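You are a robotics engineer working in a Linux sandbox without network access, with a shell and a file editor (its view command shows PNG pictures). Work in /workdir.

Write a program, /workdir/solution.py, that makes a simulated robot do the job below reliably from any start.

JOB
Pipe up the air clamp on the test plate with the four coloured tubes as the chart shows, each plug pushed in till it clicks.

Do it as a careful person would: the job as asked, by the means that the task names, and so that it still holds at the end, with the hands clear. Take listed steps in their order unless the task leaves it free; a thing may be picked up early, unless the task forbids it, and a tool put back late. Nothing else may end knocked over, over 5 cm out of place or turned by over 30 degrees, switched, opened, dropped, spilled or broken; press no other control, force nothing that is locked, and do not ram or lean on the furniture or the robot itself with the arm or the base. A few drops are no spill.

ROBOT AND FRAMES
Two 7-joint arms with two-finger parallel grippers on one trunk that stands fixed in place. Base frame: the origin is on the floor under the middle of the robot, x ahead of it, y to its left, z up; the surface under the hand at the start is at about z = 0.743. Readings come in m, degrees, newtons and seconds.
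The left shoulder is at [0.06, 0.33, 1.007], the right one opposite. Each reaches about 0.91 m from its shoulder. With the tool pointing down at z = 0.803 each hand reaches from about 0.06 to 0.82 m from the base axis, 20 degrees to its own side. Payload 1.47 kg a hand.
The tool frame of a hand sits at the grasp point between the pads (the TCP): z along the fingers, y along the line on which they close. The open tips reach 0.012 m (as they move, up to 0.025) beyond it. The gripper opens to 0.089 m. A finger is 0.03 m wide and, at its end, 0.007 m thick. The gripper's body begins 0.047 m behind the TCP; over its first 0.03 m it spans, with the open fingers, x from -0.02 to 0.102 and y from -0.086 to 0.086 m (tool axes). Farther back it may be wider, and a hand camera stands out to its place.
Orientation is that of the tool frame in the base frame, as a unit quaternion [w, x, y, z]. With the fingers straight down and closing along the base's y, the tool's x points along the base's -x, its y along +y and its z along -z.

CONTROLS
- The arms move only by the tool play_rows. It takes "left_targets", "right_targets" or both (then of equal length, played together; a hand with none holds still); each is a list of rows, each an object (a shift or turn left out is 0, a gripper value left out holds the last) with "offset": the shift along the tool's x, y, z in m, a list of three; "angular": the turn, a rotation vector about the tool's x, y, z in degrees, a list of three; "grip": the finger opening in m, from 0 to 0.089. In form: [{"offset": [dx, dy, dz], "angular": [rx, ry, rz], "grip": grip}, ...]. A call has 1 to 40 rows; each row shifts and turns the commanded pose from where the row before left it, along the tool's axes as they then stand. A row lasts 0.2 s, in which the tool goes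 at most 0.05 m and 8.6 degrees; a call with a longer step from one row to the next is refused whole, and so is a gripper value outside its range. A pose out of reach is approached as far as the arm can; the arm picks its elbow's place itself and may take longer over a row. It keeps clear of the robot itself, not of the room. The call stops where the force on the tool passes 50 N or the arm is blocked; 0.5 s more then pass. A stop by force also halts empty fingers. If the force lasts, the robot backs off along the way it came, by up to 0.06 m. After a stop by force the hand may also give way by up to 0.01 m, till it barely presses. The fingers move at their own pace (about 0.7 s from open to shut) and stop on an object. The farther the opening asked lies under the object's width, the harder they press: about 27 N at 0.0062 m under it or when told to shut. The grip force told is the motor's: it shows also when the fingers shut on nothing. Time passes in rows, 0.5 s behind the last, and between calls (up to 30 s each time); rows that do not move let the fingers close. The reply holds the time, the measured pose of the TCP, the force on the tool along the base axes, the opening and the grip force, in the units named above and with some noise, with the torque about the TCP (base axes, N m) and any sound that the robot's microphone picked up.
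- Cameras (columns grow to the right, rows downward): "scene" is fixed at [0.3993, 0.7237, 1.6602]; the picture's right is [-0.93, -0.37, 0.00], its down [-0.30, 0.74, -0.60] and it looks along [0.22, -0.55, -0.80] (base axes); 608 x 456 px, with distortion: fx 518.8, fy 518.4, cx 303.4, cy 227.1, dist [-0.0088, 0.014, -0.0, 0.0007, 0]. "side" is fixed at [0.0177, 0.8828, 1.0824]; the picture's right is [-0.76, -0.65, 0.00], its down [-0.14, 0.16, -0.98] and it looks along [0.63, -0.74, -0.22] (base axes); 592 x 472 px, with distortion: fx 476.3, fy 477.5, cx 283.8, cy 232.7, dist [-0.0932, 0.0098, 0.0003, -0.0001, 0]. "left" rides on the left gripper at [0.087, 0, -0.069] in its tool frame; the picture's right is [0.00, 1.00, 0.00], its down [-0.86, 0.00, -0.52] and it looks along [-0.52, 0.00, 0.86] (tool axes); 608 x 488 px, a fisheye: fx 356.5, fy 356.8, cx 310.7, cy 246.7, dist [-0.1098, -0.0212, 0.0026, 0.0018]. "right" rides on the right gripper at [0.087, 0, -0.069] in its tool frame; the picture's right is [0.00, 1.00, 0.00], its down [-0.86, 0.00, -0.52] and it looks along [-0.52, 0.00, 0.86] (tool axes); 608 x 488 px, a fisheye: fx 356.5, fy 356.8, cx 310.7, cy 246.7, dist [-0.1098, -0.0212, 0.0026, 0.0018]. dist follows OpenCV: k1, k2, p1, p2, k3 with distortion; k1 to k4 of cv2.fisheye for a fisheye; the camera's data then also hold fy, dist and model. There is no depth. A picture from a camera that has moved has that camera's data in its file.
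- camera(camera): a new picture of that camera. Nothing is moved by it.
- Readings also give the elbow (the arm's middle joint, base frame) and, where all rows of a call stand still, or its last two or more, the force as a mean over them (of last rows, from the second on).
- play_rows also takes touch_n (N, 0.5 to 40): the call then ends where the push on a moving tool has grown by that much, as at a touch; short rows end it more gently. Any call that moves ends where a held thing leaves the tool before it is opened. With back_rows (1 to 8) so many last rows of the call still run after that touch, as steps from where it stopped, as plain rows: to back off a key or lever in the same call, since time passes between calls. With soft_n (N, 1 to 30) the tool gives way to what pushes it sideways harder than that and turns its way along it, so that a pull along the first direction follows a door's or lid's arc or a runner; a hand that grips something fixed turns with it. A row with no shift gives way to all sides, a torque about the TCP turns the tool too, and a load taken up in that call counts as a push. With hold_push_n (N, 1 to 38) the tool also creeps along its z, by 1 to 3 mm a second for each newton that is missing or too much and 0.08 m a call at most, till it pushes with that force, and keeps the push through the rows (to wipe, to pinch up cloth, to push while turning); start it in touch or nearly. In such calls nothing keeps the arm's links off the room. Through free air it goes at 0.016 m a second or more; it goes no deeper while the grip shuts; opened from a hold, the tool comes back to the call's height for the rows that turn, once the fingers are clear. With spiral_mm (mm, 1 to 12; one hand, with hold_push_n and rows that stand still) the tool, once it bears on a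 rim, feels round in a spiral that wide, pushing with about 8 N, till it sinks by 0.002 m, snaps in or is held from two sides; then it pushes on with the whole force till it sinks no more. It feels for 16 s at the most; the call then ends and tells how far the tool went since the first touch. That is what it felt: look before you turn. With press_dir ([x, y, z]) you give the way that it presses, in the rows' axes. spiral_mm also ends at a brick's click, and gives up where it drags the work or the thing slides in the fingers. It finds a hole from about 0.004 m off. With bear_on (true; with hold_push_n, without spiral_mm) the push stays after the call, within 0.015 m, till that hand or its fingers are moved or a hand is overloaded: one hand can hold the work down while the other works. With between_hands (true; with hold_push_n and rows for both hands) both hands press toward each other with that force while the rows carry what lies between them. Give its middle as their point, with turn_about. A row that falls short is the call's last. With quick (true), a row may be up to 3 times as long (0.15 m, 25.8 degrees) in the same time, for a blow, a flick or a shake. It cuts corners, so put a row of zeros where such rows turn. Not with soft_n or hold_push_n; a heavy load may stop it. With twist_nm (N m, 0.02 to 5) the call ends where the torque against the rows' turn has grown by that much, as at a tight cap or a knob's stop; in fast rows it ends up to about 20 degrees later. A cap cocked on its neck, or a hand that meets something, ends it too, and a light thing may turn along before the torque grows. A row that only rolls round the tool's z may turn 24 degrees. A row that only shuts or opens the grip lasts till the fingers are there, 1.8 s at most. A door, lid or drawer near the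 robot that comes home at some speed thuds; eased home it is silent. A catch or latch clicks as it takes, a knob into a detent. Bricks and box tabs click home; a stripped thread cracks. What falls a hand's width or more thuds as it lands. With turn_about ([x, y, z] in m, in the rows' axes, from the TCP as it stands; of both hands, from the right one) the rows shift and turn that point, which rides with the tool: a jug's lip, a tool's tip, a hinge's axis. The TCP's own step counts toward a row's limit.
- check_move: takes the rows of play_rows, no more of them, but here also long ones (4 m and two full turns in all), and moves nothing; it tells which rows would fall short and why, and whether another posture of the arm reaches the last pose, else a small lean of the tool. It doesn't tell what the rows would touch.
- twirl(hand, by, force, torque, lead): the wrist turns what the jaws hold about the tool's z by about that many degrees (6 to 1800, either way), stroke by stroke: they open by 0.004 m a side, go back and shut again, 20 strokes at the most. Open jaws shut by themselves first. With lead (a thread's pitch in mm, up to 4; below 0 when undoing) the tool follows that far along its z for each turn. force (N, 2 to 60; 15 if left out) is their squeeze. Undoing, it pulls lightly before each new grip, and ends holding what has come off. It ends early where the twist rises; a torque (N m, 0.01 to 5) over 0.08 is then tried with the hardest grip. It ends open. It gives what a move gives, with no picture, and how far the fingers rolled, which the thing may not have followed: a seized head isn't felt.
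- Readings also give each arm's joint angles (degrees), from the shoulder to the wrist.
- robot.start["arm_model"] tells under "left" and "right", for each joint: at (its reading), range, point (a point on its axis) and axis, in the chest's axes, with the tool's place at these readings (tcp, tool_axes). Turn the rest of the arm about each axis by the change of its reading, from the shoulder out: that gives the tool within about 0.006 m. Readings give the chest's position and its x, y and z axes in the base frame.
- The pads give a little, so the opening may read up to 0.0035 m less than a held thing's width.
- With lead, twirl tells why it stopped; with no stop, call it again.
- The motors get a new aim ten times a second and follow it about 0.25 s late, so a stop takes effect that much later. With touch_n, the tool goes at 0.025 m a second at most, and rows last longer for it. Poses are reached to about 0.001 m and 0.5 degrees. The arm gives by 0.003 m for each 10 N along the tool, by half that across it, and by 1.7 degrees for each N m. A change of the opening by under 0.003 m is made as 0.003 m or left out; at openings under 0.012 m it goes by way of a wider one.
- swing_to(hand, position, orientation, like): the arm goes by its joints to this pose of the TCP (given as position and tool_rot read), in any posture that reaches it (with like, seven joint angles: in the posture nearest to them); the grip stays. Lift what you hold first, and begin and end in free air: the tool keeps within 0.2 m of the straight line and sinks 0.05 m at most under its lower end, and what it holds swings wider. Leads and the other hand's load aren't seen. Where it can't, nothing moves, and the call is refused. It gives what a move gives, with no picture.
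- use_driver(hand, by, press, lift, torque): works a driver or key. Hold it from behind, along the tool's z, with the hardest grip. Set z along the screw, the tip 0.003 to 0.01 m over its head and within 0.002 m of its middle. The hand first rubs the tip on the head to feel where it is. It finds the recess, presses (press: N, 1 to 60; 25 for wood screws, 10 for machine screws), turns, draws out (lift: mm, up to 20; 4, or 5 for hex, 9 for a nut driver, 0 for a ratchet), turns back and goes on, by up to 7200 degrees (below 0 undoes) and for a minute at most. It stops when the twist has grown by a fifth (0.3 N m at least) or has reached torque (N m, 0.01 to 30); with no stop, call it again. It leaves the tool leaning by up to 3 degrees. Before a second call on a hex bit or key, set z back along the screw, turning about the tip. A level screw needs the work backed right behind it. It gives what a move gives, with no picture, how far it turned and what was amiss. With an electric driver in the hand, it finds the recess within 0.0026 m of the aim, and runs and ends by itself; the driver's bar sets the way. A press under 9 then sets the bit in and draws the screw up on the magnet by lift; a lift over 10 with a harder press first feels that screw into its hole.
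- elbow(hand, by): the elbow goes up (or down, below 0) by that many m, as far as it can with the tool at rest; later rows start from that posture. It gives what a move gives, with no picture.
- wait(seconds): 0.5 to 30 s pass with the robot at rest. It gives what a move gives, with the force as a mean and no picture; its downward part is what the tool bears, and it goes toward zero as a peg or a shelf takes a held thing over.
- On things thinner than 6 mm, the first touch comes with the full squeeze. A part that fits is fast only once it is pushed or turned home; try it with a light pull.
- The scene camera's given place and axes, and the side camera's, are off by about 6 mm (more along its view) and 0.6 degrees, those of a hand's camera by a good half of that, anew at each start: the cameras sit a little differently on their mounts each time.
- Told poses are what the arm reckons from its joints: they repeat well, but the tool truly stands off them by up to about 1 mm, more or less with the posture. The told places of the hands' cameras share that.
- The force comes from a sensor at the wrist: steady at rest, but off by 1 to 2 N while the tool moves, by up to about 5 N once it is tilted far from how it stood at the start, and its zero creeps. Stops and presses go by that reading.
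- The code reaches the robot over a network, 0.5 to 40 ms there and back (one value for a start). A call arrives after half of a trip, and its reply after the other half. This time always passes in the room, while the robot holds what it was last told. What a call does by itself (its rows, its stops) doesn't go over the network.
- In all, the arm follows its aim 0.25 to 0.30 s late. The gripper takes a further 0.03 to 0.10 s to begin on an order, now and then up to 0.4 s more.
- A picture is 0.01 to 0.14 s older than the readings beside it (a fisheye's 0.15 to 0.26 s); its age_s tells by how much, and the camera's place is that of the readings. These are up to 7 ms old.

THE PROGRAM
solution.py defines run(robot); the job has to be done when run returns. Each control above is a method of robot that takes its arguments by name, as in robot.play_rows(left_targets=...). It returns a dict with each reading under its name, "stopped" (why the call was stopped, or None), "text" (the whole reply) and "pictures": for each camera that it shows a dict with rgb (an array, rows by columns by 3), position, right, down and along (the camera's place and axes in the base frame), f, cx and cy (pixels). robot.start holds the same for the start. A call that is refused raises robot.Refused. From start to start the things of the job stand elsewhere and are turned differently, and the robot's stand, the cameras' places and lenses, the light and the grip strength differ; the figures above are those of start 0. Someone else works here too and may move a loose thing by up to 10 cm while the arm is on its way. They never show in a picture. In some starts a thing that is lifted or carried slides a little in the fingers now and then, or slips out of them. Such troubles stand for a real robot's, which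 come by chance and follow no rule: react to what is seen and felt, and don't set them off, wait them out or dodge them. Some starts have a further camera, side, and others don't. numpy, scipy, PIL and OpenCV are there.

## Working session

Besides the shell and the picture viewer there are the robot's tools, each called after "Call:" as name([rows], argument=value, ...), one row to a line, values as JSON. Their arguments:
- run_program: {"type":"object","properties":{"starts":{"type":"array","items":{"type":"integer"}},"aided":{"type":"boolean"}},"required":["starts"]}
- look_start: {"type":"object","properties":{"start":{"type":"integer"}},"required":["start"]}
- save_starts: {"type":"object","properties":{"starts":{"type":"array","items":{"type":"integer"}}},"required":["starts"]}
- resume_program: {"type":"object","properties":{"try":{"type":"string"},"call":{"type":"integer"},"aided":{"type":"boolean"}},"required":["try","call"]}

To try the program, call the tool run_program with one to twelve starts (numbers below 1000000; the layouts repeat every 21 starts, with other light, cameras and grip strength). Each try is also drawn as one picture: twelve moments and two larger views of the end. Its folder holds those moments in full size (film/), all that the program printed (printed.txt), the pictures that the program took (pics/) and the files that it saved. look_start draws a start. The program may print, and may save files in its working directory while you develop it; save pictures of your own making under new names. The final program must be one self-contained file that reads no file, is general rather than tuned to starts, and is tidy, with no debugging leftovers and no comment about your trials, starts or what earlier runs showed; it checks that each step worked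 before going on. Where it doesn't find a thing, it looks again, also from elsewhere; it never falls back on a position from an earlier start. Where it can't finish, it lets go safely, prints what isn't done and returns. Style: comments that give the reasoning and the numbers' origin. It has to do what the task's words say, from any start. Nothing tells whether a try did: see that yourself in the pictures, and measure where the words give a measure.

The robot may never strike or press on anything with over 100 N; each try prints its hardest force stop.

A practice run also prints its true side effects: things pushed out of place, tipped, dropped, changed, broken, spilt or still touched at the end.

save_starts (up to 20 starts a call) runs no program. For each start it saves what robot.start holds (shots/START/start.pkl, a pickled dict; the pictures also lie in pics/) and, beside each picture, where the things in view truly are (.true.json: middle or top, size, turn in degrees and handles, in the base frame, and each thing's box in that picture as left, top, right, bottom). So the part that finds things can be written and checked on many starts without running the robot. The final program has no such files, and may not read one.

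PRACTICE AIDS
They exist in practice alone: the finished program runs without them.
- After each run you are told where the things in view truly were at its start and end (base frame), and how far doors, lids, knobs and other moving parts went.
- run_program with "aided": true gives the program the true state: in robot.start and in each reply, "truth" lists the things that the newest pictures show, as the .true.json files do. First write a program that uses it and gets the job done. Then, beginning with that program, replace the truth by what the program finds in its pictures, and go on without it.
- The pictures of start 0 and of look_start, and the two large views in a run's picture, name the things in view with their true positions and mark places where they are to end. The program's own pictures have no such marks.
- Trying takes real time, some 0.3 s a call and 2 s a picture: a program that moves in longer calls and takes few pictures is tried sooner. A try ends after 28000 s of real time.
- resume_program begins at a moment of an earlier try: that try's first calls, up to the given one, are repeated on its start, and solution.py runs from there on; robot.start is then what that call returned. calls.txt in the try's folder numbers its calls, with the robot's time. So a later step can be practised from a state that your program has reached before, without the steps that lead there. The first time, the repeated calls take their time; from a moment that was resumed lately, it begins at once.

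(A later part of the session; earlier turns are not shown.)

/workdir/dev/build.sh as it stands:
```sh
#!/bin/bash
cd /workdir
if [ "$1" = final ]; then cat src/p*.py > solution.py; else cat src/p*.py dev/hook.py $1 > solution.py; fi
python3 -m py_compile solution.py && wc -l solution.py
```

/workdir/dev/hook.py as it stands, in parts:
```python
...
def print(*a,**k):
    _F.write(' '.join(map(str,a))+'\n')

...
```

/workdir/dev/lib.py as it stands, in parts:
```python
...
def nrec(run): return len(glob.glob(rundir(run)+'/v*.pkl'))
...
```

```bash
cd /workdir; cat src/p8*.py
```

```text
# ---------------------------------------------------------------- the job
ORDER = ("blue", "green", "yellow", "red")      # red's wide loop goes round the green one, so it is last


class Step:
    """One thing to do: take a hold with a hand, and carry it along the path that route(hold) gives."""

    def __init__(self, hand, hold, route, port=None):
        self.hand, self.hold, self.route, self.port = hand, hold, route, port


class Job:
    def __init__(self, robot):
        self.rig = Rig(robot)
        self.plugged = set()        # ports that have their plug
        self.unsure = set()         # those of them whose plug has not been heard to click, or may have popped
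        self.failures = []          # (hand, hold) of the steps that went wrong
        self.shifts = dict.fromkeys(CHART, 0)
        self.plate = self.casts = None

    # ------------------------------------------------------------ looking
    def look_from(self, paths):
        views = self.rig.look_from(paths)
        for view in views:
            read_colours(view, self.plate, self.casts[view.hand])
        return views

    def over(self, hand, to):
        """The way to a pose over the fixtures: up, across and down."""
        now = self.rig.at(hand)
        high = [moved(at, UP * max(TRAVEL_Z - at[2], 0.0)) for at in (now, to)]
        return [eased(hand, at, -WRIST_SLACK) for at in high] + [to]

    def overview(self, again):
        """Look down on the bench with both hands; each time that it is again, from other places too."""
        places = [(-0.10, 0.20), (-0.19, 0.36), (-0.20, 0.15), (-0.02, 0.30)]
        views = []
        for u, v in places[:1] + [places[1 + k % 3] for k in range(min(again, 3))]:
            wanted = {hand: pose(self.plate.to_base([u, s * v, 0.25]), self.plate.yaw, -8.0) for hand, s in SIDE.items()}
            views += self.look_from({hand: self.over(hand, eased(hand, self.rig.wound(hand, at), 12.0))
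                                     for hand, at in wanted.items()})
        seen = Overview(views, self.plate, self.plugged)
        if self.rig.heard("pop"):
            self.unsure |= self.plugged
        gone = {port for name in CHART for port in CHART[name] if port in self.plugged
                and not self.looks_plugged(seen, name, port)}
        if gone:
            print("no plug is seen any more in", sorted(gone))
            self.plugged -= gone
            self.unsure -= gone
            seen = Overview(views, self.plate, self.plugged)
        return seen

    def looks_plugged(self, seen, name, port):
        """The back of the sleeve and the tube's first bit show before the port, at its height."""
        line = self.plate.port(port) - np.outer(np.arange(0.018, 0.038, 0.002), self.plate.axes[0])
        return colour_at(seen.nearest(line[-1]), name, line, "past_hand").mean() > 0.6

    # ------------------------------------------------------------ choosing
    def raised(self):
        return [name for name in CHART if self.plugged & set(CHART[name])]

    def second_route(self, hand, first, second):
        def route(plug):
            paths = windings(hand, second_path(self.plate, plug, first, second))
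            if not paths:
                return np.inf, None
            inserted = moved(paths[0][-1], (STAND_OFF + 0.012) * self.plate.axes[0])
            return strain(hand, np.vstack([paths[0], inserted])), paths[0]
        return route

    def first_route(self, hand, port, angle):
        def route(plug):
            grasp = self.rig.wound(hand, grasp_pose(plug))
            path, short = first_path(self.plate, hand, grasp, plug.colour, port, angle)
            inserted = moved(path[-1], (STAND_OFF + 0.012) * self.plate.axes[0])
            cost = strain(hand, np.vstack([grasp, path, inserted])) + abs(path[-1, 3] - grasp[3]) / 900.0
            return cost + short / 0.04 if short < 0.06 else np.inf, np.vstack([grasp, path])
        return route

    def shift_route(self, hand, change, lift):
        """Lift a tube by a spot, and put it down turned and moved as change(spot) says."""
        def route(spot):
            best = np.inf, None
            for flip in (0.0, 180.0):
                point, turn = change(spot)
                start = moved(grasp_pose(spot), 0.0) + [0.0, 0.0, 0.0, flip, 0.0, 0.0]
                end = pose([*point[:2], self.plate.floor(point) + FINGERTIP + 0.012], start[3] + turn)
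                for path in windings(hand, np.array([start, moved(start, UP * 0.04), end])):
                    high = [eased(hand, moved(path[k], UP * lift), -WRIST_SLACK) for k in (0, 2)]
                    path = np.array([*path[:2], *high, moved(path[2], UP * 0.04), path[2]])
                    cost = strain(hand, path) + abs(path[0, 3] - self.rig.at(hand)[3]) / 900.0
                    if cost < best[0] and fits(self.plate, path[0]):
                        best = cost, path
            return best
        return route

    def tails(self, name, first, second):
        """The angles at which the tail may be laid so that a hand can finish the tube, with their costs."""
        options = []
        for angle, cost in tail_angles(name):
            free = tail_end(self.plate, name, first, angle)
            cost += min(self.second_route(hand, first, second)(free)[0] for hand in HANDS)
            cost += 0.4 * (angle * (PORT_V[second] - PORT_V[first]) < 0.0)      # the longer way round
            if cost < np.inf:
                options.append((angle, cost))
        return options

    def plug_steps(self, seen, plug):
        """The ways to bring this plug to a port, with their costs."""
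        if not fits(self.plate, grasp_pose(plug)) or in_the_way(seen.nearest(plug.point), plug, self.raised()):
            return []
        steps = []
        for hand, (port, other) in itertools.product(HANDS, itertools.permutations(CHART[plug.colour])):
            if port in self.plugged or stretch(hand, grasp_pose(plug)) > REACH:
                continue
            if other in self.plugged:
                routes = [(self.second_route(hand, other, port), 0.0)]
            else:
                routes = [(self.first_route(hand, port, angle), cost) for angle, cost in self.tails(plug.colour, port, other)]
            steps += [(cost + route(plug)[0] + self.bad_luck(hand, plug), Step(hand, plug, route, port))
                      for route, cost in routes]
        return [step for step in steps if step[0] < np.inf]

    def shift_steps(self, seen, name):
        """The ways to lay a tube so that one of its plugs can be brought to a port, with their costs."""
        plate, span = self.plate, SPAN[name]
        spots = [spot for spot in seen.spots[name] if plate.to_plate(spot.point)[0] < -0.015]
        if len(spots) < 3:
            return []
        points = np.array([spot.point for spot in seen.spots[name]])
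        taken = [port for port in CHART[name] if port in self.plugged]
        moves = []
        if taken:       # swing the tail about its port, by a spot that lies on the plate or the bench
            pivot = before_port(plate, taken[0], 0.009)
            other = next(port for port in CHART[name] if port != taken[0])
            ranked = [(abs(np.linalg.norm(spot.point - pivot) - 0.7 * span) / 0.1, spot) for spot in spots
                      if 0.14 < np.linalg.norm(spot.point - pivot) < span - 0.06]
            for angle, cost in self.tails(name, taken[0], other):
                def swing(spot, way=plate.yaw + 180.0 - angle):
                    reach = np.linalg.norm((spot.point - pivot)[:2]) - 0.015
                    along = spot.yaw + 180.0 * (spot.axis @ (spot.point - pivot) < 0.0)
                    return pivot + reach * heading(way), wrap(way - along)
                end = tail_end(plate, name, taken[0], angle)
                moves.append((cost + 2.0 * in_the_way(seen.nearest(end.point), end, self.raised()), swing, 0.08))
        else:           # lay the loose tube along the plate, by a spot near its middle
            ends = max(itertools.combinations([*points, *(plug.point for plug in seen.plugs[name])], 2),
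                       key=lambda pair: np.linalg.norm(pair[0] - pair[1]))
            middle, turn = (ends[0] + ends[1]) / 2.0, (plate.yaw - bearing(ends[0] - ends[1])) % 180.0 - 90.0
            ranked = [(np.linalg.norm(spot.point - middle) / 0.1, spot) for spot in spots]
            for u, v in itertools.product((-0.11, -0.165, -0.255), np.arange(-0.25, 0.26, 0.1)):
                place = plate.to_base([u, v, 0.0])
                place[2] = plate.floor(place) + PLUG_R
                plugs = [Hold(name, place + s * span / 2.0 * plate.axes[1], plate.yaw + s * 90.0) for s in (1, -1)]
                costs = [cost for plug in plugs for cost, _ in self.plug_steps(seen, plug)]
                if costs and np.linalg.norm(place - middle) > 0.05:
                    line = place + np.outer(np.linspace(-0.55, 0.55, 80) * span, plate.axes[1])
                    crowded = any(colour_at(seen.nearest(place), other, line + du * plate.axes[0]).max() > 0.8
                                  for other in CHART if other != name for du in (-0.02, 0.0, 0.02))

                    def lay(spot, place=place):
                        return place + Rotation.from_euler("z", turn, degrees=True).apply(spot.point - middle), turn
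                    moves.append((min(costs) + crowded + 0.3 * (u < PLATE[0]) + abs(v) / 2.0, lay, 0.6 * span))
        free = (entry for entry in sorted(ranked, key=lambda entry: entry[0])
                if not in_the_way(seen.nearest(entry[1].point), entry[1], self.raised()))
        steps = []
        for (spot_cost, spot), (move_cost, change, lift), hand in itertools.product(
                itertools.islice(free, 6), sorted(moves, key=lambda move: move[0])[:6], HANDS):
            route = self.shift_route(hand, change, lift)
            steps.append((spot_cost + move_cost + route(spot)[0] + self.bad_luck(hand, spot), Step(hand, spot, route)))
        return [step for step in steps if step[0] < np.inf]

    def bad_luck(self, hand, hold):
        """What has failed at this place before is tried later than other ways."""
        return sum(1.5 + 0.5 * (hand == before) for before, other in self.failures
                   if other.colour == hold.colour and np.linalg.norm(other.point - hold.point) < 0.03)

    def choose(self, seen):
        """The cheapest step.  A begun tube is finished first, and one that lies on top goes before the
        one beneath it.  A tube is only shifted where none of its plugs can be used as it lies."""
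        steps = []
        for rank, name in enumerate(ORDER):
            if name in seen.plugs:
                base = -3.0 if name in self.raised() else 0.8 * rank + 1.0 * seen.covered[name]
                if steps and base > min(cost for cost, _ in steps):
                    continue
                options = [step for plug in seen.plugs[name] for step in self.plug_steps(seen, plug)]
                if not options or min(cost for cost, _ in options) > 3.0:
                    options += [(cost + 0.3 + 1.5 * self.shifts[name], step) for cost, step in self.shift_steps(seen, name)]
                steps += [(base + cost, step) for cost, step in options]
        return min(steps, key=lambda entry: entry[0])[1] if steps else None

    # ------------------------------------------------------------ taking hold
    def close_look(self, step):
        """Look at the hold from beside it and from over it.  Gives it as it lies now, and its path."""
        rig, plate, hand, hold = self.rig, self.plate, step.hand, step.hold

        def find(view, near, within):
            flat = Map(view, plate)
            found = (flat.plugs if near.is_plug else flat.spots)(near.colour, near.point, within)
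            if not near.is_plug:
                return min(found, key=lambda spot: np.linalg.norm(spot.point - near.point), default=None)
            return next((guess for guess in found if lying_plug(view, guess, plate).quality > 0.62), None)

        def path_for(hold):
            if hold is None:
                raise Trouble(f"the {step.hold} is not there")
            path = step.route(hold)[1] if step.route(hold)[0] < np.inf else None
            if path is None or not fits(plate, path[0]):
                raise Trouble(f"the {hold} cannot be taken as it lies")
            return path

        # Seen from 0.11 to one side, the hold's height and slope show; the side nearer the arm is easier.
        grasp = path_for(hold)[0]
        sides = [pose([*(hold.point + s * 0.11 * heading(grasp[3] + 90.0))[:2], TRAVEL_Z - 0.02], grasp[3]) for s in (1, -1)]
        beside = eased(hand, min(sides, key=lambda at: stretch(hand, at) + plate.to_plate(at[:3])[0]), -10.0)
        idle = next(other for other in HANDS if other != hand)
        parked = rig.at(idle)
        parked[:3] = [0.40, 0.53 * SIDE[idle], 1.08]
        rig.go({hand: self.over(hand, beside), idle: self.over(idle, eased(idle, parked, 30.0))}, grip=OPEN, rest=2)
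        views = [rig.look(hand)]
        read_colours(views[0], plate, self.casts[hand])
        first = find(views[0], hold, 0.13)      # someone may have moved it by 0.1
        grasp = path_for(first and (lying_plug(views[0], first, plate) if hold.is_plug else first))[0]
        hover = moved(grasp, UP * HOVER)
        views += self.look_from({hand: [eased(hand, moved(hover, UP * 0.11), -WRIST_SLACK), hover]})
        hold = find(views[1], first, 0.05)
        if hold and hold.is_plug:
            hold = plug_from(views, [first, hold], plate)
            if hold.quality < 0.68:
                raise Trouble(f"the two looks at the {step.hold} disagree")
        elif hold:
            hold.point = views[1].on_plane(views[1].project(hold.point), UP * (plate.floor(hold.point) + TUBE_R), UP)
        path = path_for(hold)
        if in_the_way(views, hold, self.raised()):
            raise Trouble(f"another tube is too near the {hold}")
        return hold, path

    def check_grip(self, hand, hold):
        width = 2.0 * (PLUG_R if hold.is_plug else TUBE_R)
        if not width - 0.0035 < self.rig.width(hand) < width + 0.002:
            raise Trouble(f"the {hold.colour} {'plug' if hold.is_plug else 'tube'} is not in the fingers")

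    def take(self, hand, hold, grasp):
        """Go down till the fingertips feel the bench, or a little past the grasp where nothing is under it."""
        rig = self.rig
        rig.go({hand: [moved(grasp, UP * 0.02)]}, step=0.02)
        rig.settle(hand, moved(grasp, UP * 0.012))
        reply = rig.play({hand: [moved(grasp, UP * -0.003)]}, step=0.0015, touch_n=2.5)
        if reply["stopped"]:
            if rig.at(hand)[2] > grasp[2] + 0.003:
                raise Trouble(f"the fingers came down on something beside the {hold}")
            rig.play({hand: [moved(rig.at(hand), UP * 0.0006)]})
        at = rig.at(hand)
        rig.grip(hand, 0.0)
        self.check_grip(hand, hold)
        return at

    def let_go(self, hand):
        """Put down what the hand holds, clear of the fixtures, then open it and lift it."""
        rig, plate = self.rig, self.plate
        at = rig.at(hand)
        if 0.002 < rig.width(hand) < 0.018 and at[2] > plate.floor(at[:3]) + 0.04:
            u = plate.to_plate(at[:3])[0]
            at = moved(at, (np.clip(u, -0.27, -0.09) - u) * plate.axes[0])
            down = pose([*at[:2], plate.floor(at[:3]) + FINGERTIP + 0.01], at[3], TILT)
            if not rig.play({hand: [at, moved(down, UP * min(at[2] - down[2], 0.04))]}, step=0.03)["stopped"]:
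                rig.play({hand: [down]}, step=0.005, touch_n=3.0)
        rig.grip(hand, OPEN)
        at = rig.at(hand)
        if at[2] < TRAVEL_Z - 0.1:
            rig.play({hand: [moved(at, UP * 0.06 - 0.008 * plate.axes[0])]}, step=0.02)

    # ------------------------------------------------------------ plugging in
    def insert(self, hand, hold, port):
        """From the stand-off: line the plug up with the port as one picture shows both, and push it in."""
        rig, plate, inward = self.rig, self.plate, self.plate.axes[0]
        view = rig.look(hand)
        read_colours(view, plate, self.casts[hand])
        pixel = see_port(view, plate.port(port), plate.yaw, 0.005)
        hole = plate.port(port) if pixel is None else view.on_plane(pixel, plate.port(port), inward)
        print("port", port, pixel, (hole - plate.port(port)).round(4))
        at = rig.at(hand)
        yaw = at[3] + wrap(plate.yaw - at[3])
        ready = holding(hole - (TIP + 0.004) * inward, yaw)
        rig.settle(hand, ready)
        rig.heard("snap")
        rig.call("play_rows", **{hand + "_targets": [{}] * 3}, hold_push_n=22.0, spiral_mm=5.0,
                 press_dir=(inward @ axes(rig.at(hand))).tolist())
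        clicked = rig.heard("snap")
        at = rig.at(hand)
        depth = (at[:3] + axes(at) @ IN_HAND - hole) @ inward + TIP
        print("inserted", port, clicked, round(depth, 4))
        if not clicked and depth < 0.006:
            rig.play({hand: [moved(ready, -STAND_OFF * inward)]}, step=0.01)
            raise Trouble(f"the {hold.colour} plug did not go into {port}")
        self.plugged.add(port)
        if not clicked:
            self.unsure.add(port)
        rig.grip(hand, OPEN)
        rig.go({hand: [moved(ready, UP * 0.03), moved(ready, UP * 0.07 - 0.03 * inward)]}, step=0.015)

    def carry_out(self, step, guarded):
        rig, hand = self.rig, step.hand
        hold, path = self.close_look(step)
        self.take(hand, hold, path[0])
        # A tube that runs under another or between the fixtures could snag: 5 N is half of what pulls a plug out.
        rig.go({hand: path[1:2]}, step=0.015)
        if guarded and rig.play({hand: path[2:3]}, touch_n=5.0)["stopped"]:
            rig.play({hand: path[1:2]}, step=0.03)
            raise Trouble(f"the {hold.colour} tube caught on something or slipped")
        rig.go({hand: path[2:]}, step=0.03, turn=7.0, rest=2)
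        self.check_grip(hand, hold)
        if step.port:
            self.insert(hand, hold, step.port)
        else:
            self.shifts[hold.colour] += 1
            self.let_go(hand)

    def work(self):
        self.plate, self.casts = survey(self.rig)
        again = 0
        for _ in range(30):
            seen = self.overview(again)
            if len(self.plugged) == len(PORT_V):
                return
            step = self.choose(seen)
            if step is None:
                again += 1
                if again > 3:
                    raise Trouble("no tube that is left can be seen and reached")
                continue
            again, name = 0, step.hold.colour
            print(f"{step.hand} hand: {step.hold} to {step.port or 'a better place'}")
            near_fixtures = any(self.plate.to_plate(spot.point)[0] > -0.012 for spot in seen.spots[name])
            try:
                self.rig.unwind(step.hand)
                self.carry_out(step, name not in self.raised() and (seen.covered[name] or near_fixtures))
            except Trouble as trouble:
                print("  that failed:", trouble)
                self.failures.append((step.hand, step.hold))
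                self.let_go(step.hand)


def run(robot):
    job = Job(robot)
    try:
        job.work()
    except Trouble as trouble:
        print("stopped:", trouble)
    missing = sorted(set(PORT_V) - job.plugged | job.unsure)
    print(f"not done: no plug has clicked into {missing}" if missing else "done: all eight plugs clicked in")
```

```bash
cd /workdir; cat >> dev/hook.py <<'EOF'
_survey=survey
def survey(rig):
    plate,casts=_survey(rig)
    _pk.dump((plate.origin,plate.yaw,rig.mounts),open('plate.pkl','wb')); _pk.dump(casts,open('casts.pkl','wb'))
    print('plate',plate.origin,plate.yaw)
    return plate,casts
_run=run
def run(robot):
    import traceback,builtins
    try: _run(robot)
    except Exception:
        print(traceback.format_exc())
    builtins.print(''.join(l for l in open('dbg.txt') if not l.startswith('   '))[-1800:])
EOF
dev/build.sh; cat dev/show.py; ls runs | tail -5
```

```text
1242 solution.py
from lib import *
run=sys.argv[1]; idx=eval(sys.argv[2]); cols=int(sys.argv[3]) if len(sys.argv)>3 else 4; sc=float(sys.argv[4]) if len(sys.argv)>4 else 0.75
mont([label(cv2.resize(rec(run,i)['pic']['rgb'],None,fx=sc,fy=sc,interpolation=cv2.INTER_AREA if sc<1 else cv2.INTER_CUBIC),f"{i} {rec(run,i)['tag']}") for i in idx if i<nrec(run)],cols)
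011_start53
011_start56
011_start58
011_start59
011_start62
```

Call:
run_program(starts=[43,44,50], aided=true)

```text
start 43: the program ran to its end; ended at 349 s after 214 calls; force stops 0; side effects: none; picture: runs/012_start43/film.png
truly, at the start (base frame, m): yellow air tube middle [0.504, -0.222, 0.75]; yellow plug middle [0.499, -0.065, 0.752], turned -1.0 degrees; yellow plug middle [0.487, -0.379, 0.752], turned 177.0 degrees; blue air tube middle [0.582, 0.233, 0.753]; blue plug middle [0.51, 0.378, 0.752], turned 24.0 degrees; blue plug middle [0.626, 0.078, 0.752], turned -161.0 degrees; red air tube middle [0.615, -0.213, 0.75]; red plug middle [0.564, 0.014, 0.752], turned 12.0 degrees; red plug middle [0.643, -0.443, 0.752], turned -175.0 degrees; green air tube middle [0.568, 0.234, 0.75]; green plug middle [0.619, 0.384, 0.752], turned -27.0 degrees; green plug middle [0.521, 0.083, 0.752], turned 171.0 degrees
truly, at the end (base frame, m): yellow air tube middle [0.569, 0.282, 0.784]; yellow plug middle [0.652, 0.225, 0.79], turned -85.0 degrees; yellow plug middle [0.652, 0.34, 0.79], turned 91.0 degrees; blue air tube middle [0.574, 0.104, 0.773]; blue plug middle [0.652, 0.175, 0.79], turned -87.0 degrees; blue plug middle [0.652, 0.05, 0.79], turned -86.0 degrees; red air tube middle [0.615, -0.213, 0.75]; red plug middle [0.564, 0.014, 0.752], turned 12.0 degrees; red plug middle [0.643, -0.443, 0.752], turned -175.0 degrees; green air tube middle [0.569, -0.105, 0.788]; green plug middle [0.652, -0.161, 0.79], turned -93.0 degrees; green plug middle [0.652, -0.05, 0.79], turned -90.0 degrees; piping chart middle [0.926, 0.09, 0.873], turned -92.0 degrees
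plate [0.6587 0.0014 0.7896] -0.07069867093028462
left hand: blue plug at [0.51  0.38  0.751] to OUT
port OUT [316.0419 407.0914] [ 0.      0.0005 -0.0001]
inserted OUT True 0.0151
right hand: blue plug at [0.33  0.12  0.746] to P
port P [310.0028 394.8011] [-0.     -0.0002 -0.0005]
inserted P True 0.0156
right hand: green plug at [0.49  0.099 0.751] to B
  that failed: another tube is too near the green plug at [0.491 0.097 0.752]
left hand: green plug at [0.49  0.099 0.751] to B
  that failed: another tube is too near the green plug at [0.491 0.099 0.753]
left hand: green tube at [0.573 0.223 0.75 ] to a better place
right hand: green plug at [ 0.509 -0.004  0.751] to B
port B [310.6211 395.7333] [-0.     -0.0001 -0.0003]
inserted B True 0.0135
right hand: green plug at [ 0.34  -0.052  0.746] to REAR
port REAR [310.729  394.6743] [-0.     -0.0003 -0.0002]
inserted REAR True 0.0151
left hand: yellow plug at [ 0.496 -0.064  0.751] to G
port G None [0. 0. 0.]
inserted G True 0.0142
left hand: yellow plug at [0.354 0.225 0.746] to M
port M [313.5906 410.3504] [-0.     -0.0002  0.0002]
inserted M True 0.0133
stopped: no tube that is left can be seen and reached
not done: no plug has clicked into ['A', 'NOSE']

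start 44: the program ran to its end; ended at 305 s after 192 calls; force stops 0; side effects: none; picture: runs/012_start44/film.png
truly, at the start (base frame, m): yellow air tube middle [0.497, -0.234, 0.75]; yellow plug middle [0.486, -0.077, 0.752], turned 1.0 degrees; yellow plug middle [0.484, -0.391, 0.752], turned 179.0 degrees; blue air tube middle [0.555, 0.042, 0.75]; blue plug middle [0.547, 0.204, 0.752], turned 0.0 degrees; blue plug middle [0.542, -0.12, 0.752], turned 179.0 degrees; red air tube middle [0.627, -0.112, 0.75]; red plug middle [0.613, 0.12, 0.753], turned 7.0 degrees; red plug middle [0.618, -0.344, 0.753], turned 174.0 degrees; green air tube middle [0.58, 0.102, 0.75]; green plug middle [0.575, 0.26, 0.752], turned -3.0 degrees; green plug middle [0.573, -0.056, 0.752], turned -177.0 degrees
truly, at the end (base frame, m): yellow air tube middle [0.569, 0.232, 0.784]; yellow plug middle [0.652, 0.175, 0.79], turned -91.0 degrees; yellow plug middle [0.652, 0.29, 0.79], turned 110.0 degrees; blue air tube middle [0.565, 0.061, 0.783]; blue plug middle [0.651, 0.125, 0.79], turned -85.0 degrees; blue plug middle [0.647, -0.001, 0.79], turned -93.0 degrees; red air tube middle [0.627, -0.112, 0.75]; red plug middle [0.613, 0.12, 0.753], turned 7.0 degrees; red plug middle [0.618, -0.344, 0.753], turned 174.0 degrees; green air tube middle [0.569, -0.155, 0.783]; green plug middle [0.652, -0.211, 0.79], turned 91.0 degrees; green plug middle [0.652, -0.1, 0.79], turned -107.0 degrees; piping chart middle [0.879, -0.1, 0.873], turned -89.0 degrees
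plate [ 0.6592 -0.0493  0.79  ] 0.09213068506017058
left hand: blue plug at [0.545 0.204 0.752] to OUT
port OUT [315.3413 391.9016] [ 0.     -0.0001  0.0002]
inserted OUT True 0.0145
left hand: blue tube at [0.417 0.083 0.751] to a better place
right hand: blue plug at [ 0.385 -0.044  0.746] to P
port P [307.0603 394.6784] [ 0.     -0.0003  0.0001]
inserted P False 0.0093
right hand: green plug at [ 0.572 -0.054  0.752] to B
port B [306.7835 392.5951] [ 0.     -0.0009  0.0001]
inserted B True 0.013
right hand: green plug at [ 0.341 -0.086  0.746] to REAR
port REAR [308.9809 391.1868] [ 0.     -0.0012 -0.0006]
inserted REAR True 0.0115
left hand: yellow plug at [ 0.486 -0.079  0.752] to G
port G [316.9803 394.3292] [-0.      0.     -0.0002]
inserted G True 0.0146
left hand: yellow plug at [0.353 0.186 0.746] to M
port M [314.6581 395.6418] [ 0.     -0.0002  0.0004]
inserted M True 0.016
stopped: no tube that is left can be seen and reached
not done: no plug has clicked into ['A', 'NOSE', 'P']

start 50: the program ran to its end; ended at 407 s after 226 calls; force stops 0; side effects: none; picture: runs/012_start50/film.png
truly, at the start (base frame, m): yellow air tube middle [0.557, -0.188, 0.753]; yellow plug middle [0.49, -0.044, 0.752], turned 18.0 degrees; yellow plug middle [0.616, -0.334, 0.752], turned -150.0 degrees; blue air tube middle [0.536, 0.297, 0.75]; blue plug middle [0.515, 0.458, 0.752], turned 4.0 degrees; blue plug middle [0.534, 0.135, 0.752], turned -178.0 degrees; red air tube middle [0.556, -0.159, 0.75]; red plug middle [0.577, 0.072, 0.752], turned -2.0 degrees; red plug middle [0.511, -0.386, 0.752], turned 172.0 degrees; green air tube middle [0.629, 0.288, 0.75]; green plug middle [0.624, 0.445, 0.752], turned -2.0 degrees; green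 plug middle [0.612, 0.132, 0.752], turned 177.0 degrees; piping chart middle [0.92, -0.04, 0.873], turned -87.0 degrees
truly, at the end (base frame, m): yellow air tube middle [0.572, 0.337, 0.777]; yellow plug middle [0.652, 0.275, 0.79], turned 93.0 degrees; yellow plug middle [0.652, 0.39, 0.79], turned 93.0 degrees; blue air tube middle [0.568, 0.161, 0.782]; blue plug middle [0.652, 0.1, 0.79], turned -68.0 degrees; blue plug middle [0.652, 0.225, 0.79], turned 88.0 degrees; red air tube middle [0.56, -0.11, 0.772]; red plug middle [0.652, -0.269, 0.79], turned 88.0 degrees; red plug middle [0.652, 0.05, 0.79], turned 94.0 degrees; green air tube middle [0.569, -0.055, 0.781]; green plug middle [0.652, -0.111, 0.79], turned 90.0 degrees; green plug middle [0.652, 0.0, 0.79], turned 89.0 degrees; piping chart middle [0.92, -0.04, 0.873], turned -87.0 degrees
plate [0.6608 0.0489 0.7891] 0.08365430085611114
left hand: blue plug at [0.514 0.455 0.751] to P
port P None [0. 0. 0.]
inserted P True 0.0112
left hand: blue plug at [0.334 0.075 0.745] to OUT
port OUT [299.7001 403.2485] [ 0.     -0.0006 -0.0001]
inserted OUT True 0.0114
left hand: green plug at [0.612 0.133 0.751] to B
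port B None [0. 0. 0.]
inserted B True 0.0129
right hand: green plug at [ 0.346 -0.016  0.745] to REAR
port REAR [323.6429 388.3768] [-0.      0.0013 -0.0002]
inserted REAR True 0.0097
right hand: red plug at [ 0.512 -0.386  0.751] to A
port A [318.0265 380.7161] [-0.      0.0015  0.0001]
inserted A True 0.0128
right hand: red plug at [ 0.366 -0.23   0.745] to NOSE
port NOSE [322.6918 385.4651] [-0.      0.0014  0.    ]
inserted NOSE True 0.013
right hand: yellow tube at [ 0.567 -0.288  0.75 ] to a better place
left hand: yellow plug at [ 0.494 -0.056  0.751] to M
  that failed: another tube is too near the yellow plug at [ 0.492 -0.057  0.752]
left hand: yellow plug at [0.488 0.257 0.751] to G
port G None [0. 0. 0.]
inserted G True 0.0128
left hand: yellow plug at [0.355 0.285 0.745] to M
port M [302.2174 402.0096] [ 0.     -0.0008  0.0003]
inserted M True 0.0112
done: all eight plugs clicked in
```

View /workdir/runs/012_start50/film.png

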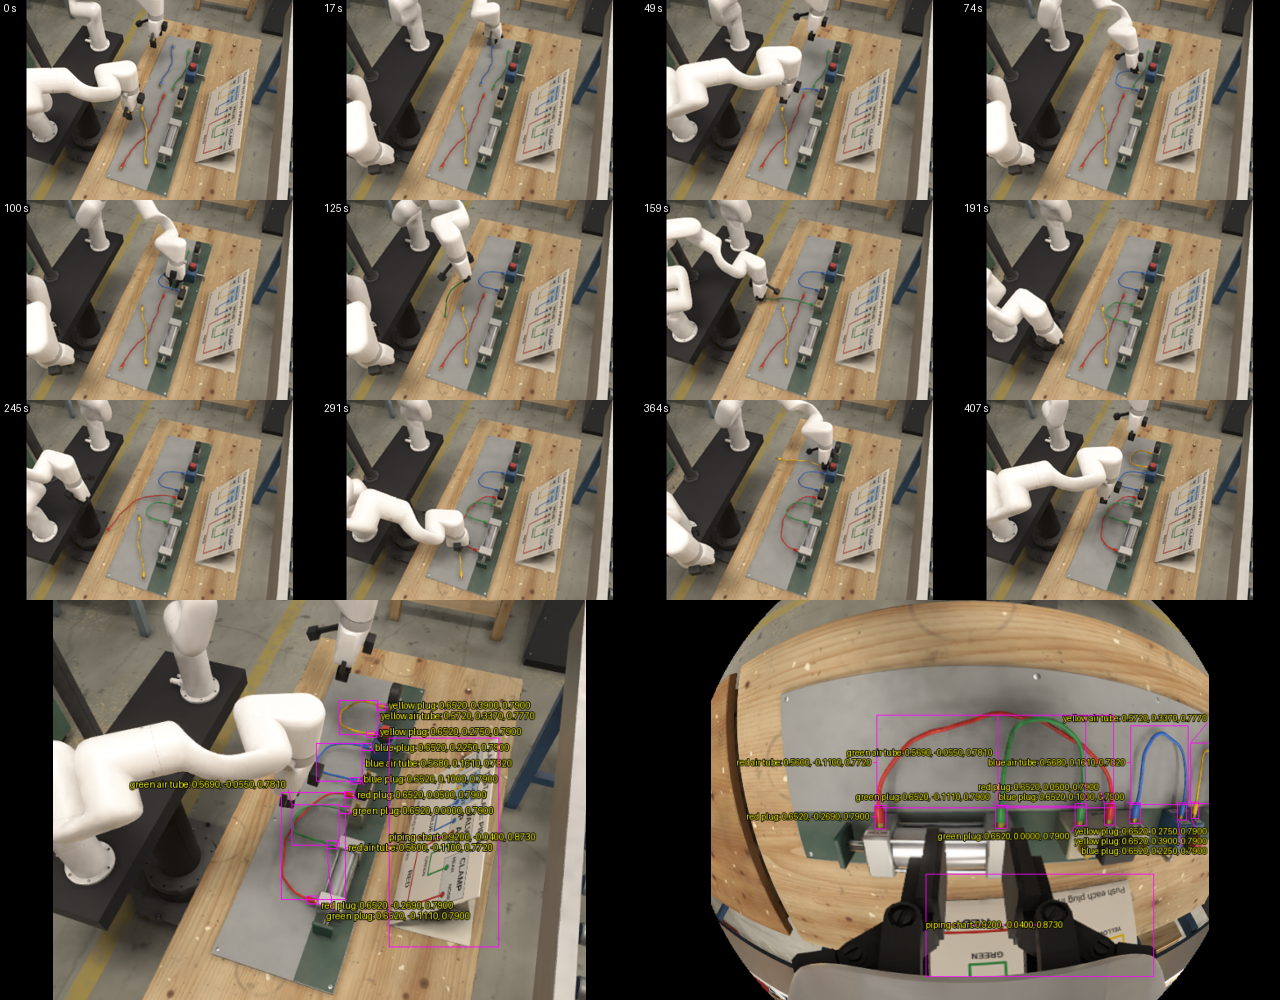

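```bash
cd /workdir; sed -n 1,200p runs/012_start44/dbg.txt | cut -c1-260 | sed -n 14,110p
```

```text
   t10.7 play l [0.5586, 0.1503, 1.0395, -0.3, -7.8, 0.1] w0.0256 F[0.2, 0.0, -0.6] J[28, 17, -11, 82, 5, 88, -164] r [0.5601, -0.2496, 1.0406, 357.4, -8.0, 0.0] w0.0256 F[-0.5, 0.0, -0.3] J[41, 15, -39, 88, 10, 88, -176]  
   [pic 8 left  t=10.7]
   [pic 9 right  t=10.7]
left hand: blue plug at [0.545 0.204 0.752] to OUT
   t15.7 play l [0.435, 0.2065, 0.9403, 88.7, -0.0, 0.5] w0.0256 F[0.0, 0.0, -0.4] J[32, -13, -14, 134, -3, 58, -70] r [0.3992, -0.5292, 1.0807, 299.5, -7.8, -0.3] w0.0256 F[-0.1, 0.1, -0.3] J[26, -18, -50, 108, -9, 90, -140]  
   [pic 10 left  t=15.7]
   t18.0 play l [0.5457, 0.191, 0.819, 89.0, 10.0, -0.3] w0.0256 F[-0.1, -0.2, -0.3] J[30, 20, -12, 117, -8, 46, -66]  
   [pic 11 left  t=18.0]
   t19.4 play l [0.5454, 0.1903, 0.7949, 88.4, 8.8, 0.3] w0.0256 F[-0.1, 0.0, -0.4] J[29, 23, -11, 117, -6, 43, -68]  
   t20.2 play l [0.5438, 0.1904, 0.7866, 88.3, 9.0, -0.3] w0.0256 F[0.0, -0.2, -0.2] J[29, 24, -11, 118, -7, 41, -67]  
   t20.9 play l [0.5458, 0.1915, 0.7879, 88.2, 8.8, 0.1] w0.0256 F[-0.2, -0.1, -0.2] J[29, 24, -10, 118, -6, 42, -68]  
   t21.7 play l [0.5448, 0.1907, 0.787, 88.2, 8.8, 0.1] w0.0256 F[0.0, -0.2, -0.3] J[29, 24, -10, 118, -6, 42, -68]  
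   t24.6 play l [0.5453, 0.1909, 0.7731, 88.4, 8.8, 0.0] w0.0256 F[0.0, -0.2, -0.2] J[28, 26, -10, 118, -6, 40, -68] stopped in row 11 (left hand): the force on the tool changed by as much as was a 
   t25.4 play l [0.5452, 0.191, 0.7731, 88.4, 8.8, 0.0] w0.0256 F[-0.2, 0.0, -0.1] J[28, 26, -10, 118, -6, 40, -68]  
   t26.5 play l [0.5447, 0.1907, 0.7738, 88.4, 8.8, 0.0] w0.0128 F[-0.7, -0.6, 1.4] J[28, 26, -10, 118, -6, 40, -68]  
   t27.7 play l [0.5447, 0.1913, 0.8147, 88.2, 8.8, 0.1] w0.0128 F[-0.1, 0.0, -0.6] J[28, 21, -10, 117, -7, 45, -68]  
   t36.2 play l [0.5942, 0.126, 0.8124, 0.1, 10.4, -0.1] w0.0128 F[0.1, 0.0, -0.4] J[23, 25, -1, 114, -6, 32, -153]  
   t37.0 play l [0.5942, 0.1258, 0.8127, 0.1, 10.4, -0.1] w0.0128 F[0.1, 0.1, -0.6] J[23, 25, -1, 114, -6, 32, -153]  
   [pic 12 left  t=37.0]
port OUT [315.3413 391.9016] [ 0.     -0.0001  0.0002]
   t38.2 play l [0.6193, 0.1248, 0.8117, 0.1, 10.0, -0.2] w0.0128 F[-0.2, -0.2, -0.4] J[22, 29, -1, 107, -5, 34, -155]  
   t39.0 play l [0.6205, 0.1254, 0.8119, -0.0, 9.8, 0.2] w0.0128 F[-0.1, -0.2, -0.6] J[22, 29, -1, 107, -6, 35, -155]  
   t39.7 play l [0.6198, 0.1265, 0.8126, 0.1, 9.9, -0.4] w0.0128 F[-0.3, 0.0, -0.4] J[21, 29, -1, 107, -5, 34, -155]  
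   t44.1 play l [0.6409, 0.1253, 0.8128, 0.3, 3.8, -0.0] w0.0128 F[0.5, -0.1, -1.7] J[19, 35, 1, 95, -3, 46, -158] stopped in row 3 (left hand): it sank and bears again, or is held from two sides ['the left tool went since the first touch: [0.0117, -0.0005, 0.
inserted OUT True 0.0145
   t45.1 play l [0.641, 0.1253, 0.813, 0.5, 3.9, -0.0] w0.0260 F[-0.1, 0.0, -0.2] J[19, 35, 1, 95, -3, 46, -158]  
   t47.0 play l [0.5895, 0.1248, 0.8826, -0.2, 10.3, 0.0] w0.0260 F[0.0, 0.0, -0.6] J[21, 18, 1, 112, -6, 41, -154]  
   t50.0 play l [0.5596, 0.1505, 1.0399, 0.2, -8.0, 0.1] w0.0260 F[0.2, -0.1, 0.0] J[17, 17, 2, 82, 2, 89, -161] r [0.5596, -0.2496, 1.0399, 357.4, -8.1, 0.0] w0.0256 F[-0.2, 0.0, -0.1] J[40, 15, -36, 88, 10, 88, -175]  
   [pic 13 left  t=50.0]
   [pic 14 right  t=50.0]
left hand: blue tube at [0.417 0.083 0.751] to a better place
   t54.6 play l [0.4169, 0.1937, 0.9405, 0.1, -0.2, 0.0] w0.0260 F[-0.2, 0.0, -0.2] J[17, -15, 4, 137, 1, 58, -160] r [0.3989, -0.5293, 1.0802, 299.3, -8.0, 0.2] w0.0256 F[-0.4, 0.0, -0.2] J[26, -18, -50, 108, -8, 90, -140]  
   [pic 15 left  t=54.6]
   t56.9 play l [0.4251, 0.0847, 0.8176, 0.1, -0.0, -0.1] w0.0260 F[0.0, -0.2, -0.1] J[23, 8, 11, 134, -3, 37, -144]  
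   [pic 16 left  t=56.9]
   t57.9 play l [0.4203, 0.083, 0.7845, 0.1, -0.0, 0.0] w0.0260 F[-0.1, -0.1, -0.2] J[23, 13, 11, 136, -4, 32, -142]  
   t58.7 play l [0.4204, 0.0838, 0.7774, 0.1, -0.0, -0.1] w0.0260 F[-0.2, -0.3, -0.4] J[23, 14, 11, 136, -5, 31, -142]  
   t59.4 play l [0.4204, 0.0838, 0.7775, 0.1, -0.0, -0.1] w0.0260 F[-0.1, -0.2, -0.4] J[23, 14, 11, 136, -5, 31, -142]  
   t60.2 play l [0.4198, 0.0825, 0.7763, 0.1, -0.2, 0.5] w0.0260 F[-0.2, -0.2, -0.3] J[24, 14, 11, 135, -6, 31, -141]  
   t62.8 play l [0.4206, 0.0837, 0.765, 0.1, -0.0, 0.0] w0.0260 F[0.1, -0.2, 0.1] J[23, 16, 11, 136, -6, 29, -141] stopped in row 10 (left hand): the force on the tool changed by as much as was a 
   t63.5 play l [0.4205, 0.0837, 0.765, 0.1, -0.0, 0.0] w0.0260 F[-0.1, -0.2, 0.0] J[23, 16, 11, 136, -6, 29, -141]  
   t64.5 play l [0.4207, 0.084, 0.7655, 0.1, -0.0, 0.0] w0.0048 F[0.9, 0.1, 0.0] J[23, 16, 11, 136, -6, 29, -141]  
   t65.6 play l [0.4198, 0.0838, 0.8047, 0.0, 0.1, -0.1] w0.0048 F[0.0, -0.2, -0.5] J[22, 10, 12, 136, -4, 35, -143]  
   t68.8 play l [0.4603, 0.0214, 0.7829, 31.6, 0.0, -0.3] w0.0048 F[-1.2, -1.0, -0.4] J[27, 23, 11, 120, -7, 37, -106]  
   t69.7 play l [0.4603, 0.0215, 0.7829, 31.6, 0.0, -0.3] w0.0260 F[-0.1, -0.3, -0.4] J[27, 23, 11, 120, -7, 37, -106]  
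   t71.1 play l [0.4524, 0.0209, 0.8431, 31.6, 0.0, -0.3] w0.0260 F[-0.2, -0.2, -0.6] J[26, 15, 13, 120, -5, 45, -107]  
   t74.0 play l [0.5591, 0.1505, 1.0399, 0.2, -8.1, 0.2] w0.0260 F[0.2, -0.4, 0.0] J[12, 18, 9, 81, 0, 89, -160] r [0.5599, -0.2494, 1.0403, 357.0, -7.8, 0.1] w0.0256 F[-0.3, 0.2, -0.3] J[39, 15, -36, 88, 10, 88, -175]  
   [pic 17 left  t=74.0]
   [pic 18 right  t=74.0]
right hand: blue plug at [ 0.385 -0.044  0.746] to P
   t79.4 play l [0.3998, 0.5298, 1.0804, 60.3, -8.1, 0.0] w0.0260 F[0.0, -0.2, -0.1] J[-14, -11, -17, 108, 1, 89, -150] r [0.3002, 0.0265, 0.9403, 229.3, 0.0, 0.1] w0.0256 F[-0.2, 0.1, 0.0] J[60, -6, -4, 128, -1, 58, 7]  
   [pic 19 right  t=79.4]
   t81.7 play r [0.3969, -0.0322, 0.8126, 229.7, 10.2, -0.2] w0.0256 F[-0.3, -0.1, 0.0] J[54, 17, -12, 122, 3, 52, -10]  
   [pic 20 right  t=81.7]
   t83.1 play r [0.3956, -0.0336, 0.7872, 229.6, 10.3, -0.1] w0.0256 F[-0.2, 0.0, -0.2] J[53, 20, -12, 123, 4, 48, -10]  
   t83.9 play r [0.397, -0.0328, 0.7797, 229.1, 10.2, -0.3] w0.0256 F[-0.1, 0.4, 0.0] J[53, 21, -12, 123, 4, 47, -10]  
   t84.6 play r [0.3956, -0.0331, 0.7788, 229.6, 10.4, 0.3] w0.0256 F[-0.2, -0.2, 0.2] J[54, 21, -12, 123, 3, 47, -10]  
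   t85.4 play r [0.3979, -0.0339, 0.7794, 229.1, 10.4, 0.3] w0.0256 F[-0.2, -0.2, 0.2] J[53, 21, -12, 123, 4, 47, -10]  
   t88.0 play r [0.3959, -0.0332, 0.7681, 229.5, 10.6, -0.1] w0.0256 F[0.0, -0.1, -0.2] J[53, 22, -11, 123, 4, 46, -10] stopped in row 10 (right hand): the force on the tool changed by as much as was  
   t88.7 play r [0.396, -0.0332, 0.7681, 229.5, 10.6, -0.1] w0.0256 F[-0.1, 0.0, 0.1] J[53, 22, -11, 123, 4, 46, -10]  
   t89.7 play r [0.396, -0.0332, 0.7693, 229.5, 10.6, -0.1] w0.0128 F[-0.1, 0.1, 0.3] J[53, 22, -11, 123, 4, 46, -10]  
   t92.2 play r [0.4064, -0.0267, 0.8462, 229.5, 10.2, 0.1] w0.0128 F[-0.5, -0.2, -0.3] J[53, 15, -11, 118, 2, 57, -9]  
   t97.1 play r [0.5938, 0.0012, 0.8119, 360.0, 9.9, 0.5] w0.0128 F[0.0, -0.3, -0.1] J[27, 35, 7, 97, -14, 40, -137]  
   [pic 21 right  t=97.1]
port P [307.0603 394.6784] [ 0.     -0.0003  0.0001]
   t99.1 play r [0.6205, -0.0007, 0.8116, 360.1, 10.1, -0.0] w0.0128 F[0.2, -0.1, -0.3] J[26, 39, 7, 90, -14, 43, -139]  
   t99.9 play r [0.6199, 0.0001, 0.813, 360.1, 10.1, -0.0] w0.0128 F[0.1, -0.6, -0.4] J[26, 39, 7, 90, -14, 43, -139]  
   t100.6 play r [0.6193, 0.0007, 0.8114, 360.1, 9.6, -0.2] w0.0128 F[0.3, -0.5, -0.1] J[26, 40, 7, 90, -14, 44, -139]  
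   t103.9 play r [0.6344, 0.0014, 0.8148, 360.2, 7.5, -1.0] w0.0128 F[-0.4, 0.5, -0.4] J[26, 43, 8, 82, -13, 50, -141] stopped in row 3 (right hand): it sank and bears again, or is held from two side ['the right tool went since the first touch: [0.0087, 0.0002
inserted P False 0.0093
   t104.8 play r [0.6344, 0.0014, 0.815, 360.2, 7.5, -1.0] w0.0260 F[-0.1, 0.4, 0.1] J[25, 43, 8, 82, -13, 50, -141]  
   t106.9 play r [0.5901, 0.0006, 0.882, 360.0, 9.9, 0.0] w0.0260 F[0.2, -0.2, 0.3] J[26, 29, 10, 95, -13, 49, -138]  
   t110.3 play l [0.5589, 0.1505, 1.0402, 0.2, -7.9, -0.1] w0.0260 F[-0.1, -0.2, -0.4] J[12, 17, 8, 82, 0, 88, -160] r [0.56, -0.2494, 1.0406, 357.4, -7.7, -0.1] w0.0260 F[0.1, -0.1, -0.2] J[4, 12, 6, 88, 0, 87, -168]  
   [pic 22 left  t=110.3]
   [pic 23 right  t=110.3]
right hand: green plug at [ 0.572 -0.054  0.752] to B
   t114.7 play l [0.4007, 0.5306, 1.0804, 60.3, -8.2, 0.1] w0.0260 F[-0.2, -0.4, -0.2] J[-14, -10, -17, 108, 1, 89, -150] r [0.4629, -0.0625, 0.94, 274.8, 0.2, -0.2] w0.0260 F[-0.1, -0.3, 0.1] J[19, 4, 15, 116, -1, 60, -60]  
   [pic 24 right  t=114.7]
   t117.1 play r [0.5732, -0.0404, 0.8188, 274.4, 9.7, -0.1] w0.0260 F[0.2, -0.4, 0.3] J[26, 36, 8, 91, -16, 59, -53]  
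   [pic 25 right  t=117.1]
   t118.4 play r [0.573, -0.0398, 0.7955, 274.9, 8.0, -0.1] w0.0260 F[0.2, 0.1, 0.2] J[25, 37, 9, 93, -15, 54, -54]  
   t119.1 play r [0.5728, -0.0398, 0.7861, 274.8, 7.7, 0.4] w0.0260 F[0.3, -0.4, 0.4] J[25, 38, 8, 94, -16, 52, -53]  
   t119.9 play r [0.5728, -0.0399, 0.7871, 274.9, 7.4, -0.2] w0.0260 F[0.4, -0.2, 0.0] J[24, 38, 9, 94, -15, 53, -54]  
   t122.6 play r [0.5727, -0.0403, 0.7738, 274.9, 7.9, -0.1] w0.0260 F[0.1, 0.1, 0.7] J[25, 40, 8, 94, -16, 52, -53] stopped in row 11 (right hand): the force on the tool changed by as much as was  
   t123.4 play r [0.5728, -0.0402, 0.7738, 274.9, 7.9, -0.1] w0.0260 F[0.2, 0.2, 0.4] J[25, 40, 8, 94, -16, 52, -53]  
   t124.5 play r [0.5728, -0.0403, 0.7748, 274.9, 7.9, -0.1] w0.0132 F[0.1, -0.1, 0.0] J[25, 39, 8, 94, -16, 52, -53]  
   t125.7 play r [0.5722, -0.0398, 0.814, 274.9, 7.9, -0.2] w0.0132 F[0.2, 0.3, -0.4] J[24, 36, 9, 93, -15, 56, -54]  
   t136.2 play r [0.5251, -0.0416, 1.0591, 275.2, 10.0, -0.0] w0.0128 F[0.1, -0.2, -0.5] J[26, 19, 12, 77, -12, 90, -57]  
   t143.0 play r [0.5949, -0.099, 0.8125, 359.9, 10.0, 0.2] w0.0132 F[0.4, -0.2, -0.5] J[14, 28, 11, 110, -16, 34, -144]  
   [pic 26 right  t=143.0]
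port B [306.7835 392.5951] [ 0.     -0.0009  0.0001]
   t144.2 play r [0.6202, -0.0997, 0.8122, 360.5, 10.2, -0.2] w0.0132 F[-0.1, -0.1, -0.4] J[14, 31, 11, 104, -16, 37, -146]  
   t144.9 play r [0.6202, -0.0998, 0.8121, 359.9, 10.0, 0.2] w0.0132 F[0.0, 0.0, -0.2] J[13, 31, 11, 104, -16, 37, -146]  
   t149.4 play r [0.6398, -0.099, 0.8131, 359.8, 3.7, -0.7] w0.0128 F[0.6, 0.5, -1.2] J[12, 38, 12, 91, -13, 49, -150] stopped in row 3 (right hand): it sank and bears again, or is held from two side ['the right tool went since the first touch: [0.0122, 0.0005
inserted B True 0.013
   t150.3 play r [0.6399, -0.099, 0.8131, 359.8, 3.7, -0.7] w0.0260 F[0.2, 0.0, -0.4] J[12, 38, 12, 91, -13, 49, -150]  
   t152.3 play r [0.5902, -0.1006, 0.8819, 360.1, 10.0, -0.2] w0.0260 F[0.5, 0.0, -0.4] J[12, 20, 14, 109, -13, 43, -146]  
```

```bash
cd /workdir; grep -n "since the first touch" runs/012_start*/dbg.txt | sed 's/.*start\([0-9]*\).*play \(.\) \(\[[^]]*\]\) w\([0-9.]*\).*first touch/\1 \2 \3 \4/' | cut -c1-260; cat dev/u7.py; cd dev; for s in 43 44; do python3 -c "
from lib import *
print(nrec('012_start$s'))"; done
```

```text
43 l [0.6406, 0.1746, 0.8118, 0.2, 5.8, 0.6] 0.0127: [0.0109, -0.0004, 0.0007]', 'heard: snap']
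43 r [0.6431, 0.0513, 0.8152, 360.0, 0.6, -1.7] 0.0123: [0.0167, -0.0003, 0.0045]', 'heard: snap']
43 r [0.6389, -0.0488, 0.8123, 360.0, 5.5, -1.6] 0.0127: [0.0107, 0.0004, 0.0014]', 'heard: snap']
43 r [0.6404, -0.1601, 0.8106, 359.6, 5.4, -0.8] 0.0127: [0.0107, 0.0003, 0.001]', 'heard: snap']
43 l [0.6402, 0.2248, 0.8126, -0.1, 4.8, -0.5] 0.0127: [0.0112, -0.0003, 0.0013]', 'heard: snap']
43 l [0.6401, 0.3401, 0.8105, -0.5, 3.2, -0.2] 0.0127: [0.0125, 0.0, 0.0]', 'heard: snap']
44 l [0.6409, 0.1253, 0.8128, 0.3, 3.8, -0.0] 0.0128: [0.0117, -0.0005, 0.0009]', 'heard: snap']
44 r [0.6344, 0.0014, 0.8148, 360.2, 7.5, -1.0] 0.0128: [0.0087, 0.0002, 0.0025]']
44 r [0.6398, -0.099, 0.8131, 359.8, 3.7, -0.7] 0.0128: [0.0122, 0.0005, 0.0016]', 'heard: snap']
44 r [0.6375, -0.2103, 0.8086, 360.1, 6.1, -0.4] 0.0128: [0.0141, 0.0002, -0.0019]', 'heard: snap']
44 l [0.6409, 0.1754, 0.8131, -0.1, 3.8, 0.5] 0.0128: [0.012, -0.0002, 0.001]', 'heard: snap']
44 l [0.6425, 0.2903, 0.8107, -0.0, 2.7, 0.3] 0.0128: [0.013, 0.0, 0.0003]', 'heard: snap']
50 l [0.64, 0.0991, 0.8101, 0.7, 2.3, 1.2] 0.0128: [0.0128, -0.0004, 0.0019]', 'heard: snap']
50 l [0.6392, 0.2245, 0.814, 0.7, 4.2, 0.3] 0.0128: [0.0149, 0.001, 0.0033]', 'heard: snap']
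50 l [0.6418, -0.0013, 0.8147, -0.3, 2.4, 2.3] 0.0128: [0.0128, -0.0007, 0.0029]', 'heard: snap']
50 r [0.6374, -0.1103, 0.809, 359.8, 5.8, -0.9] 0.0128: [0.0103, 0.0001, 0.0016]', 'heard: snap']
50 r [0.6401, 0.0512, 0.8139, 360.1, 6.2, -2.4] 0.0128: [0.0132, 0.0002, 0.002]', 'heard: snap']
50 r [0.6423, -0.2682, 0.8149, 359.5, 2.5, -1.4] 0.0128: [0.0165, 0.001, 0.0042]', 'heard: snap']
50 l [0.6405, 0.2746, 0.8124, 0.2, 4.4, 0.8] 0.0128: [0.0116, -0.0002, 0.0015]', 'heard: snap']
50 l [0.6376, 0.3894, 0.8108, -0.2, 7.1, 0.9] 0.0128: [0.0094, 0.0002, 0.0006]', 'heard: snap']
from lib import *
import time
class FakeRobot:
    def __init__(s): s.start={}
runs=eval(sys.argv[1]) if len(sys.argv)>1 else [42,57,43,44,46,47,51,52,56,58,59,62,50,53]
def mkjob(r,idx=(8,9),plugged=()):
    pl,m=platef(r); job=S.Job(FakeRobot()); job.plate=pl; job.plugged=set(plugged); V=[view(r,i) for i in idx]
    for v in V: S.read_colours(v,pl,S.colour_cast([view(r,0+(v.hand=='right'))],pl))
    job.rig.at=lambda h:[v for v in V if v.hand==h][-1].at.copy()
    return job,V
if __name__=='__main__':
  for r in runs:
    job,V=mkjob(r); t=time.time(); seen=S.Overview(V,job.plate,set()); t1=time.time()-t; out=[]
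    for c in S.ORDER:
        st=[s for p in seen.plugs[c] for s in job.plug_steps(seen,p)]
        d=f"{c[0]}{len(seen.plugs[c])}{'c' if seen.covered[c] else ''}:"
        if st:
            k,s=min(st,key=lambda e:e[0]); d+=f"{k:.1f} {s.hand[0]} {s.port} {s.route.__closure__[0].cell_contents:.0f}"
        else:
            t2=time.time(); st=job.shift_steps(seen,c)
            if st: k,s=min(st,key=lambda e:e[0]); d+=f"shift {k:.1f} {s.hand[0]} ->{job.plate.to_plate(s.route(s.hold)[1][-1,:3])[:2].round(2)} {time.time()-t2:.0f}s"
            else: d+='NONE'
        out.append(d)
    print(r,job.plate.origin[:2].round(2),f'{t1:.1f}s {time.time()-t:.1f}s',' | '.join(out))
70
62
```

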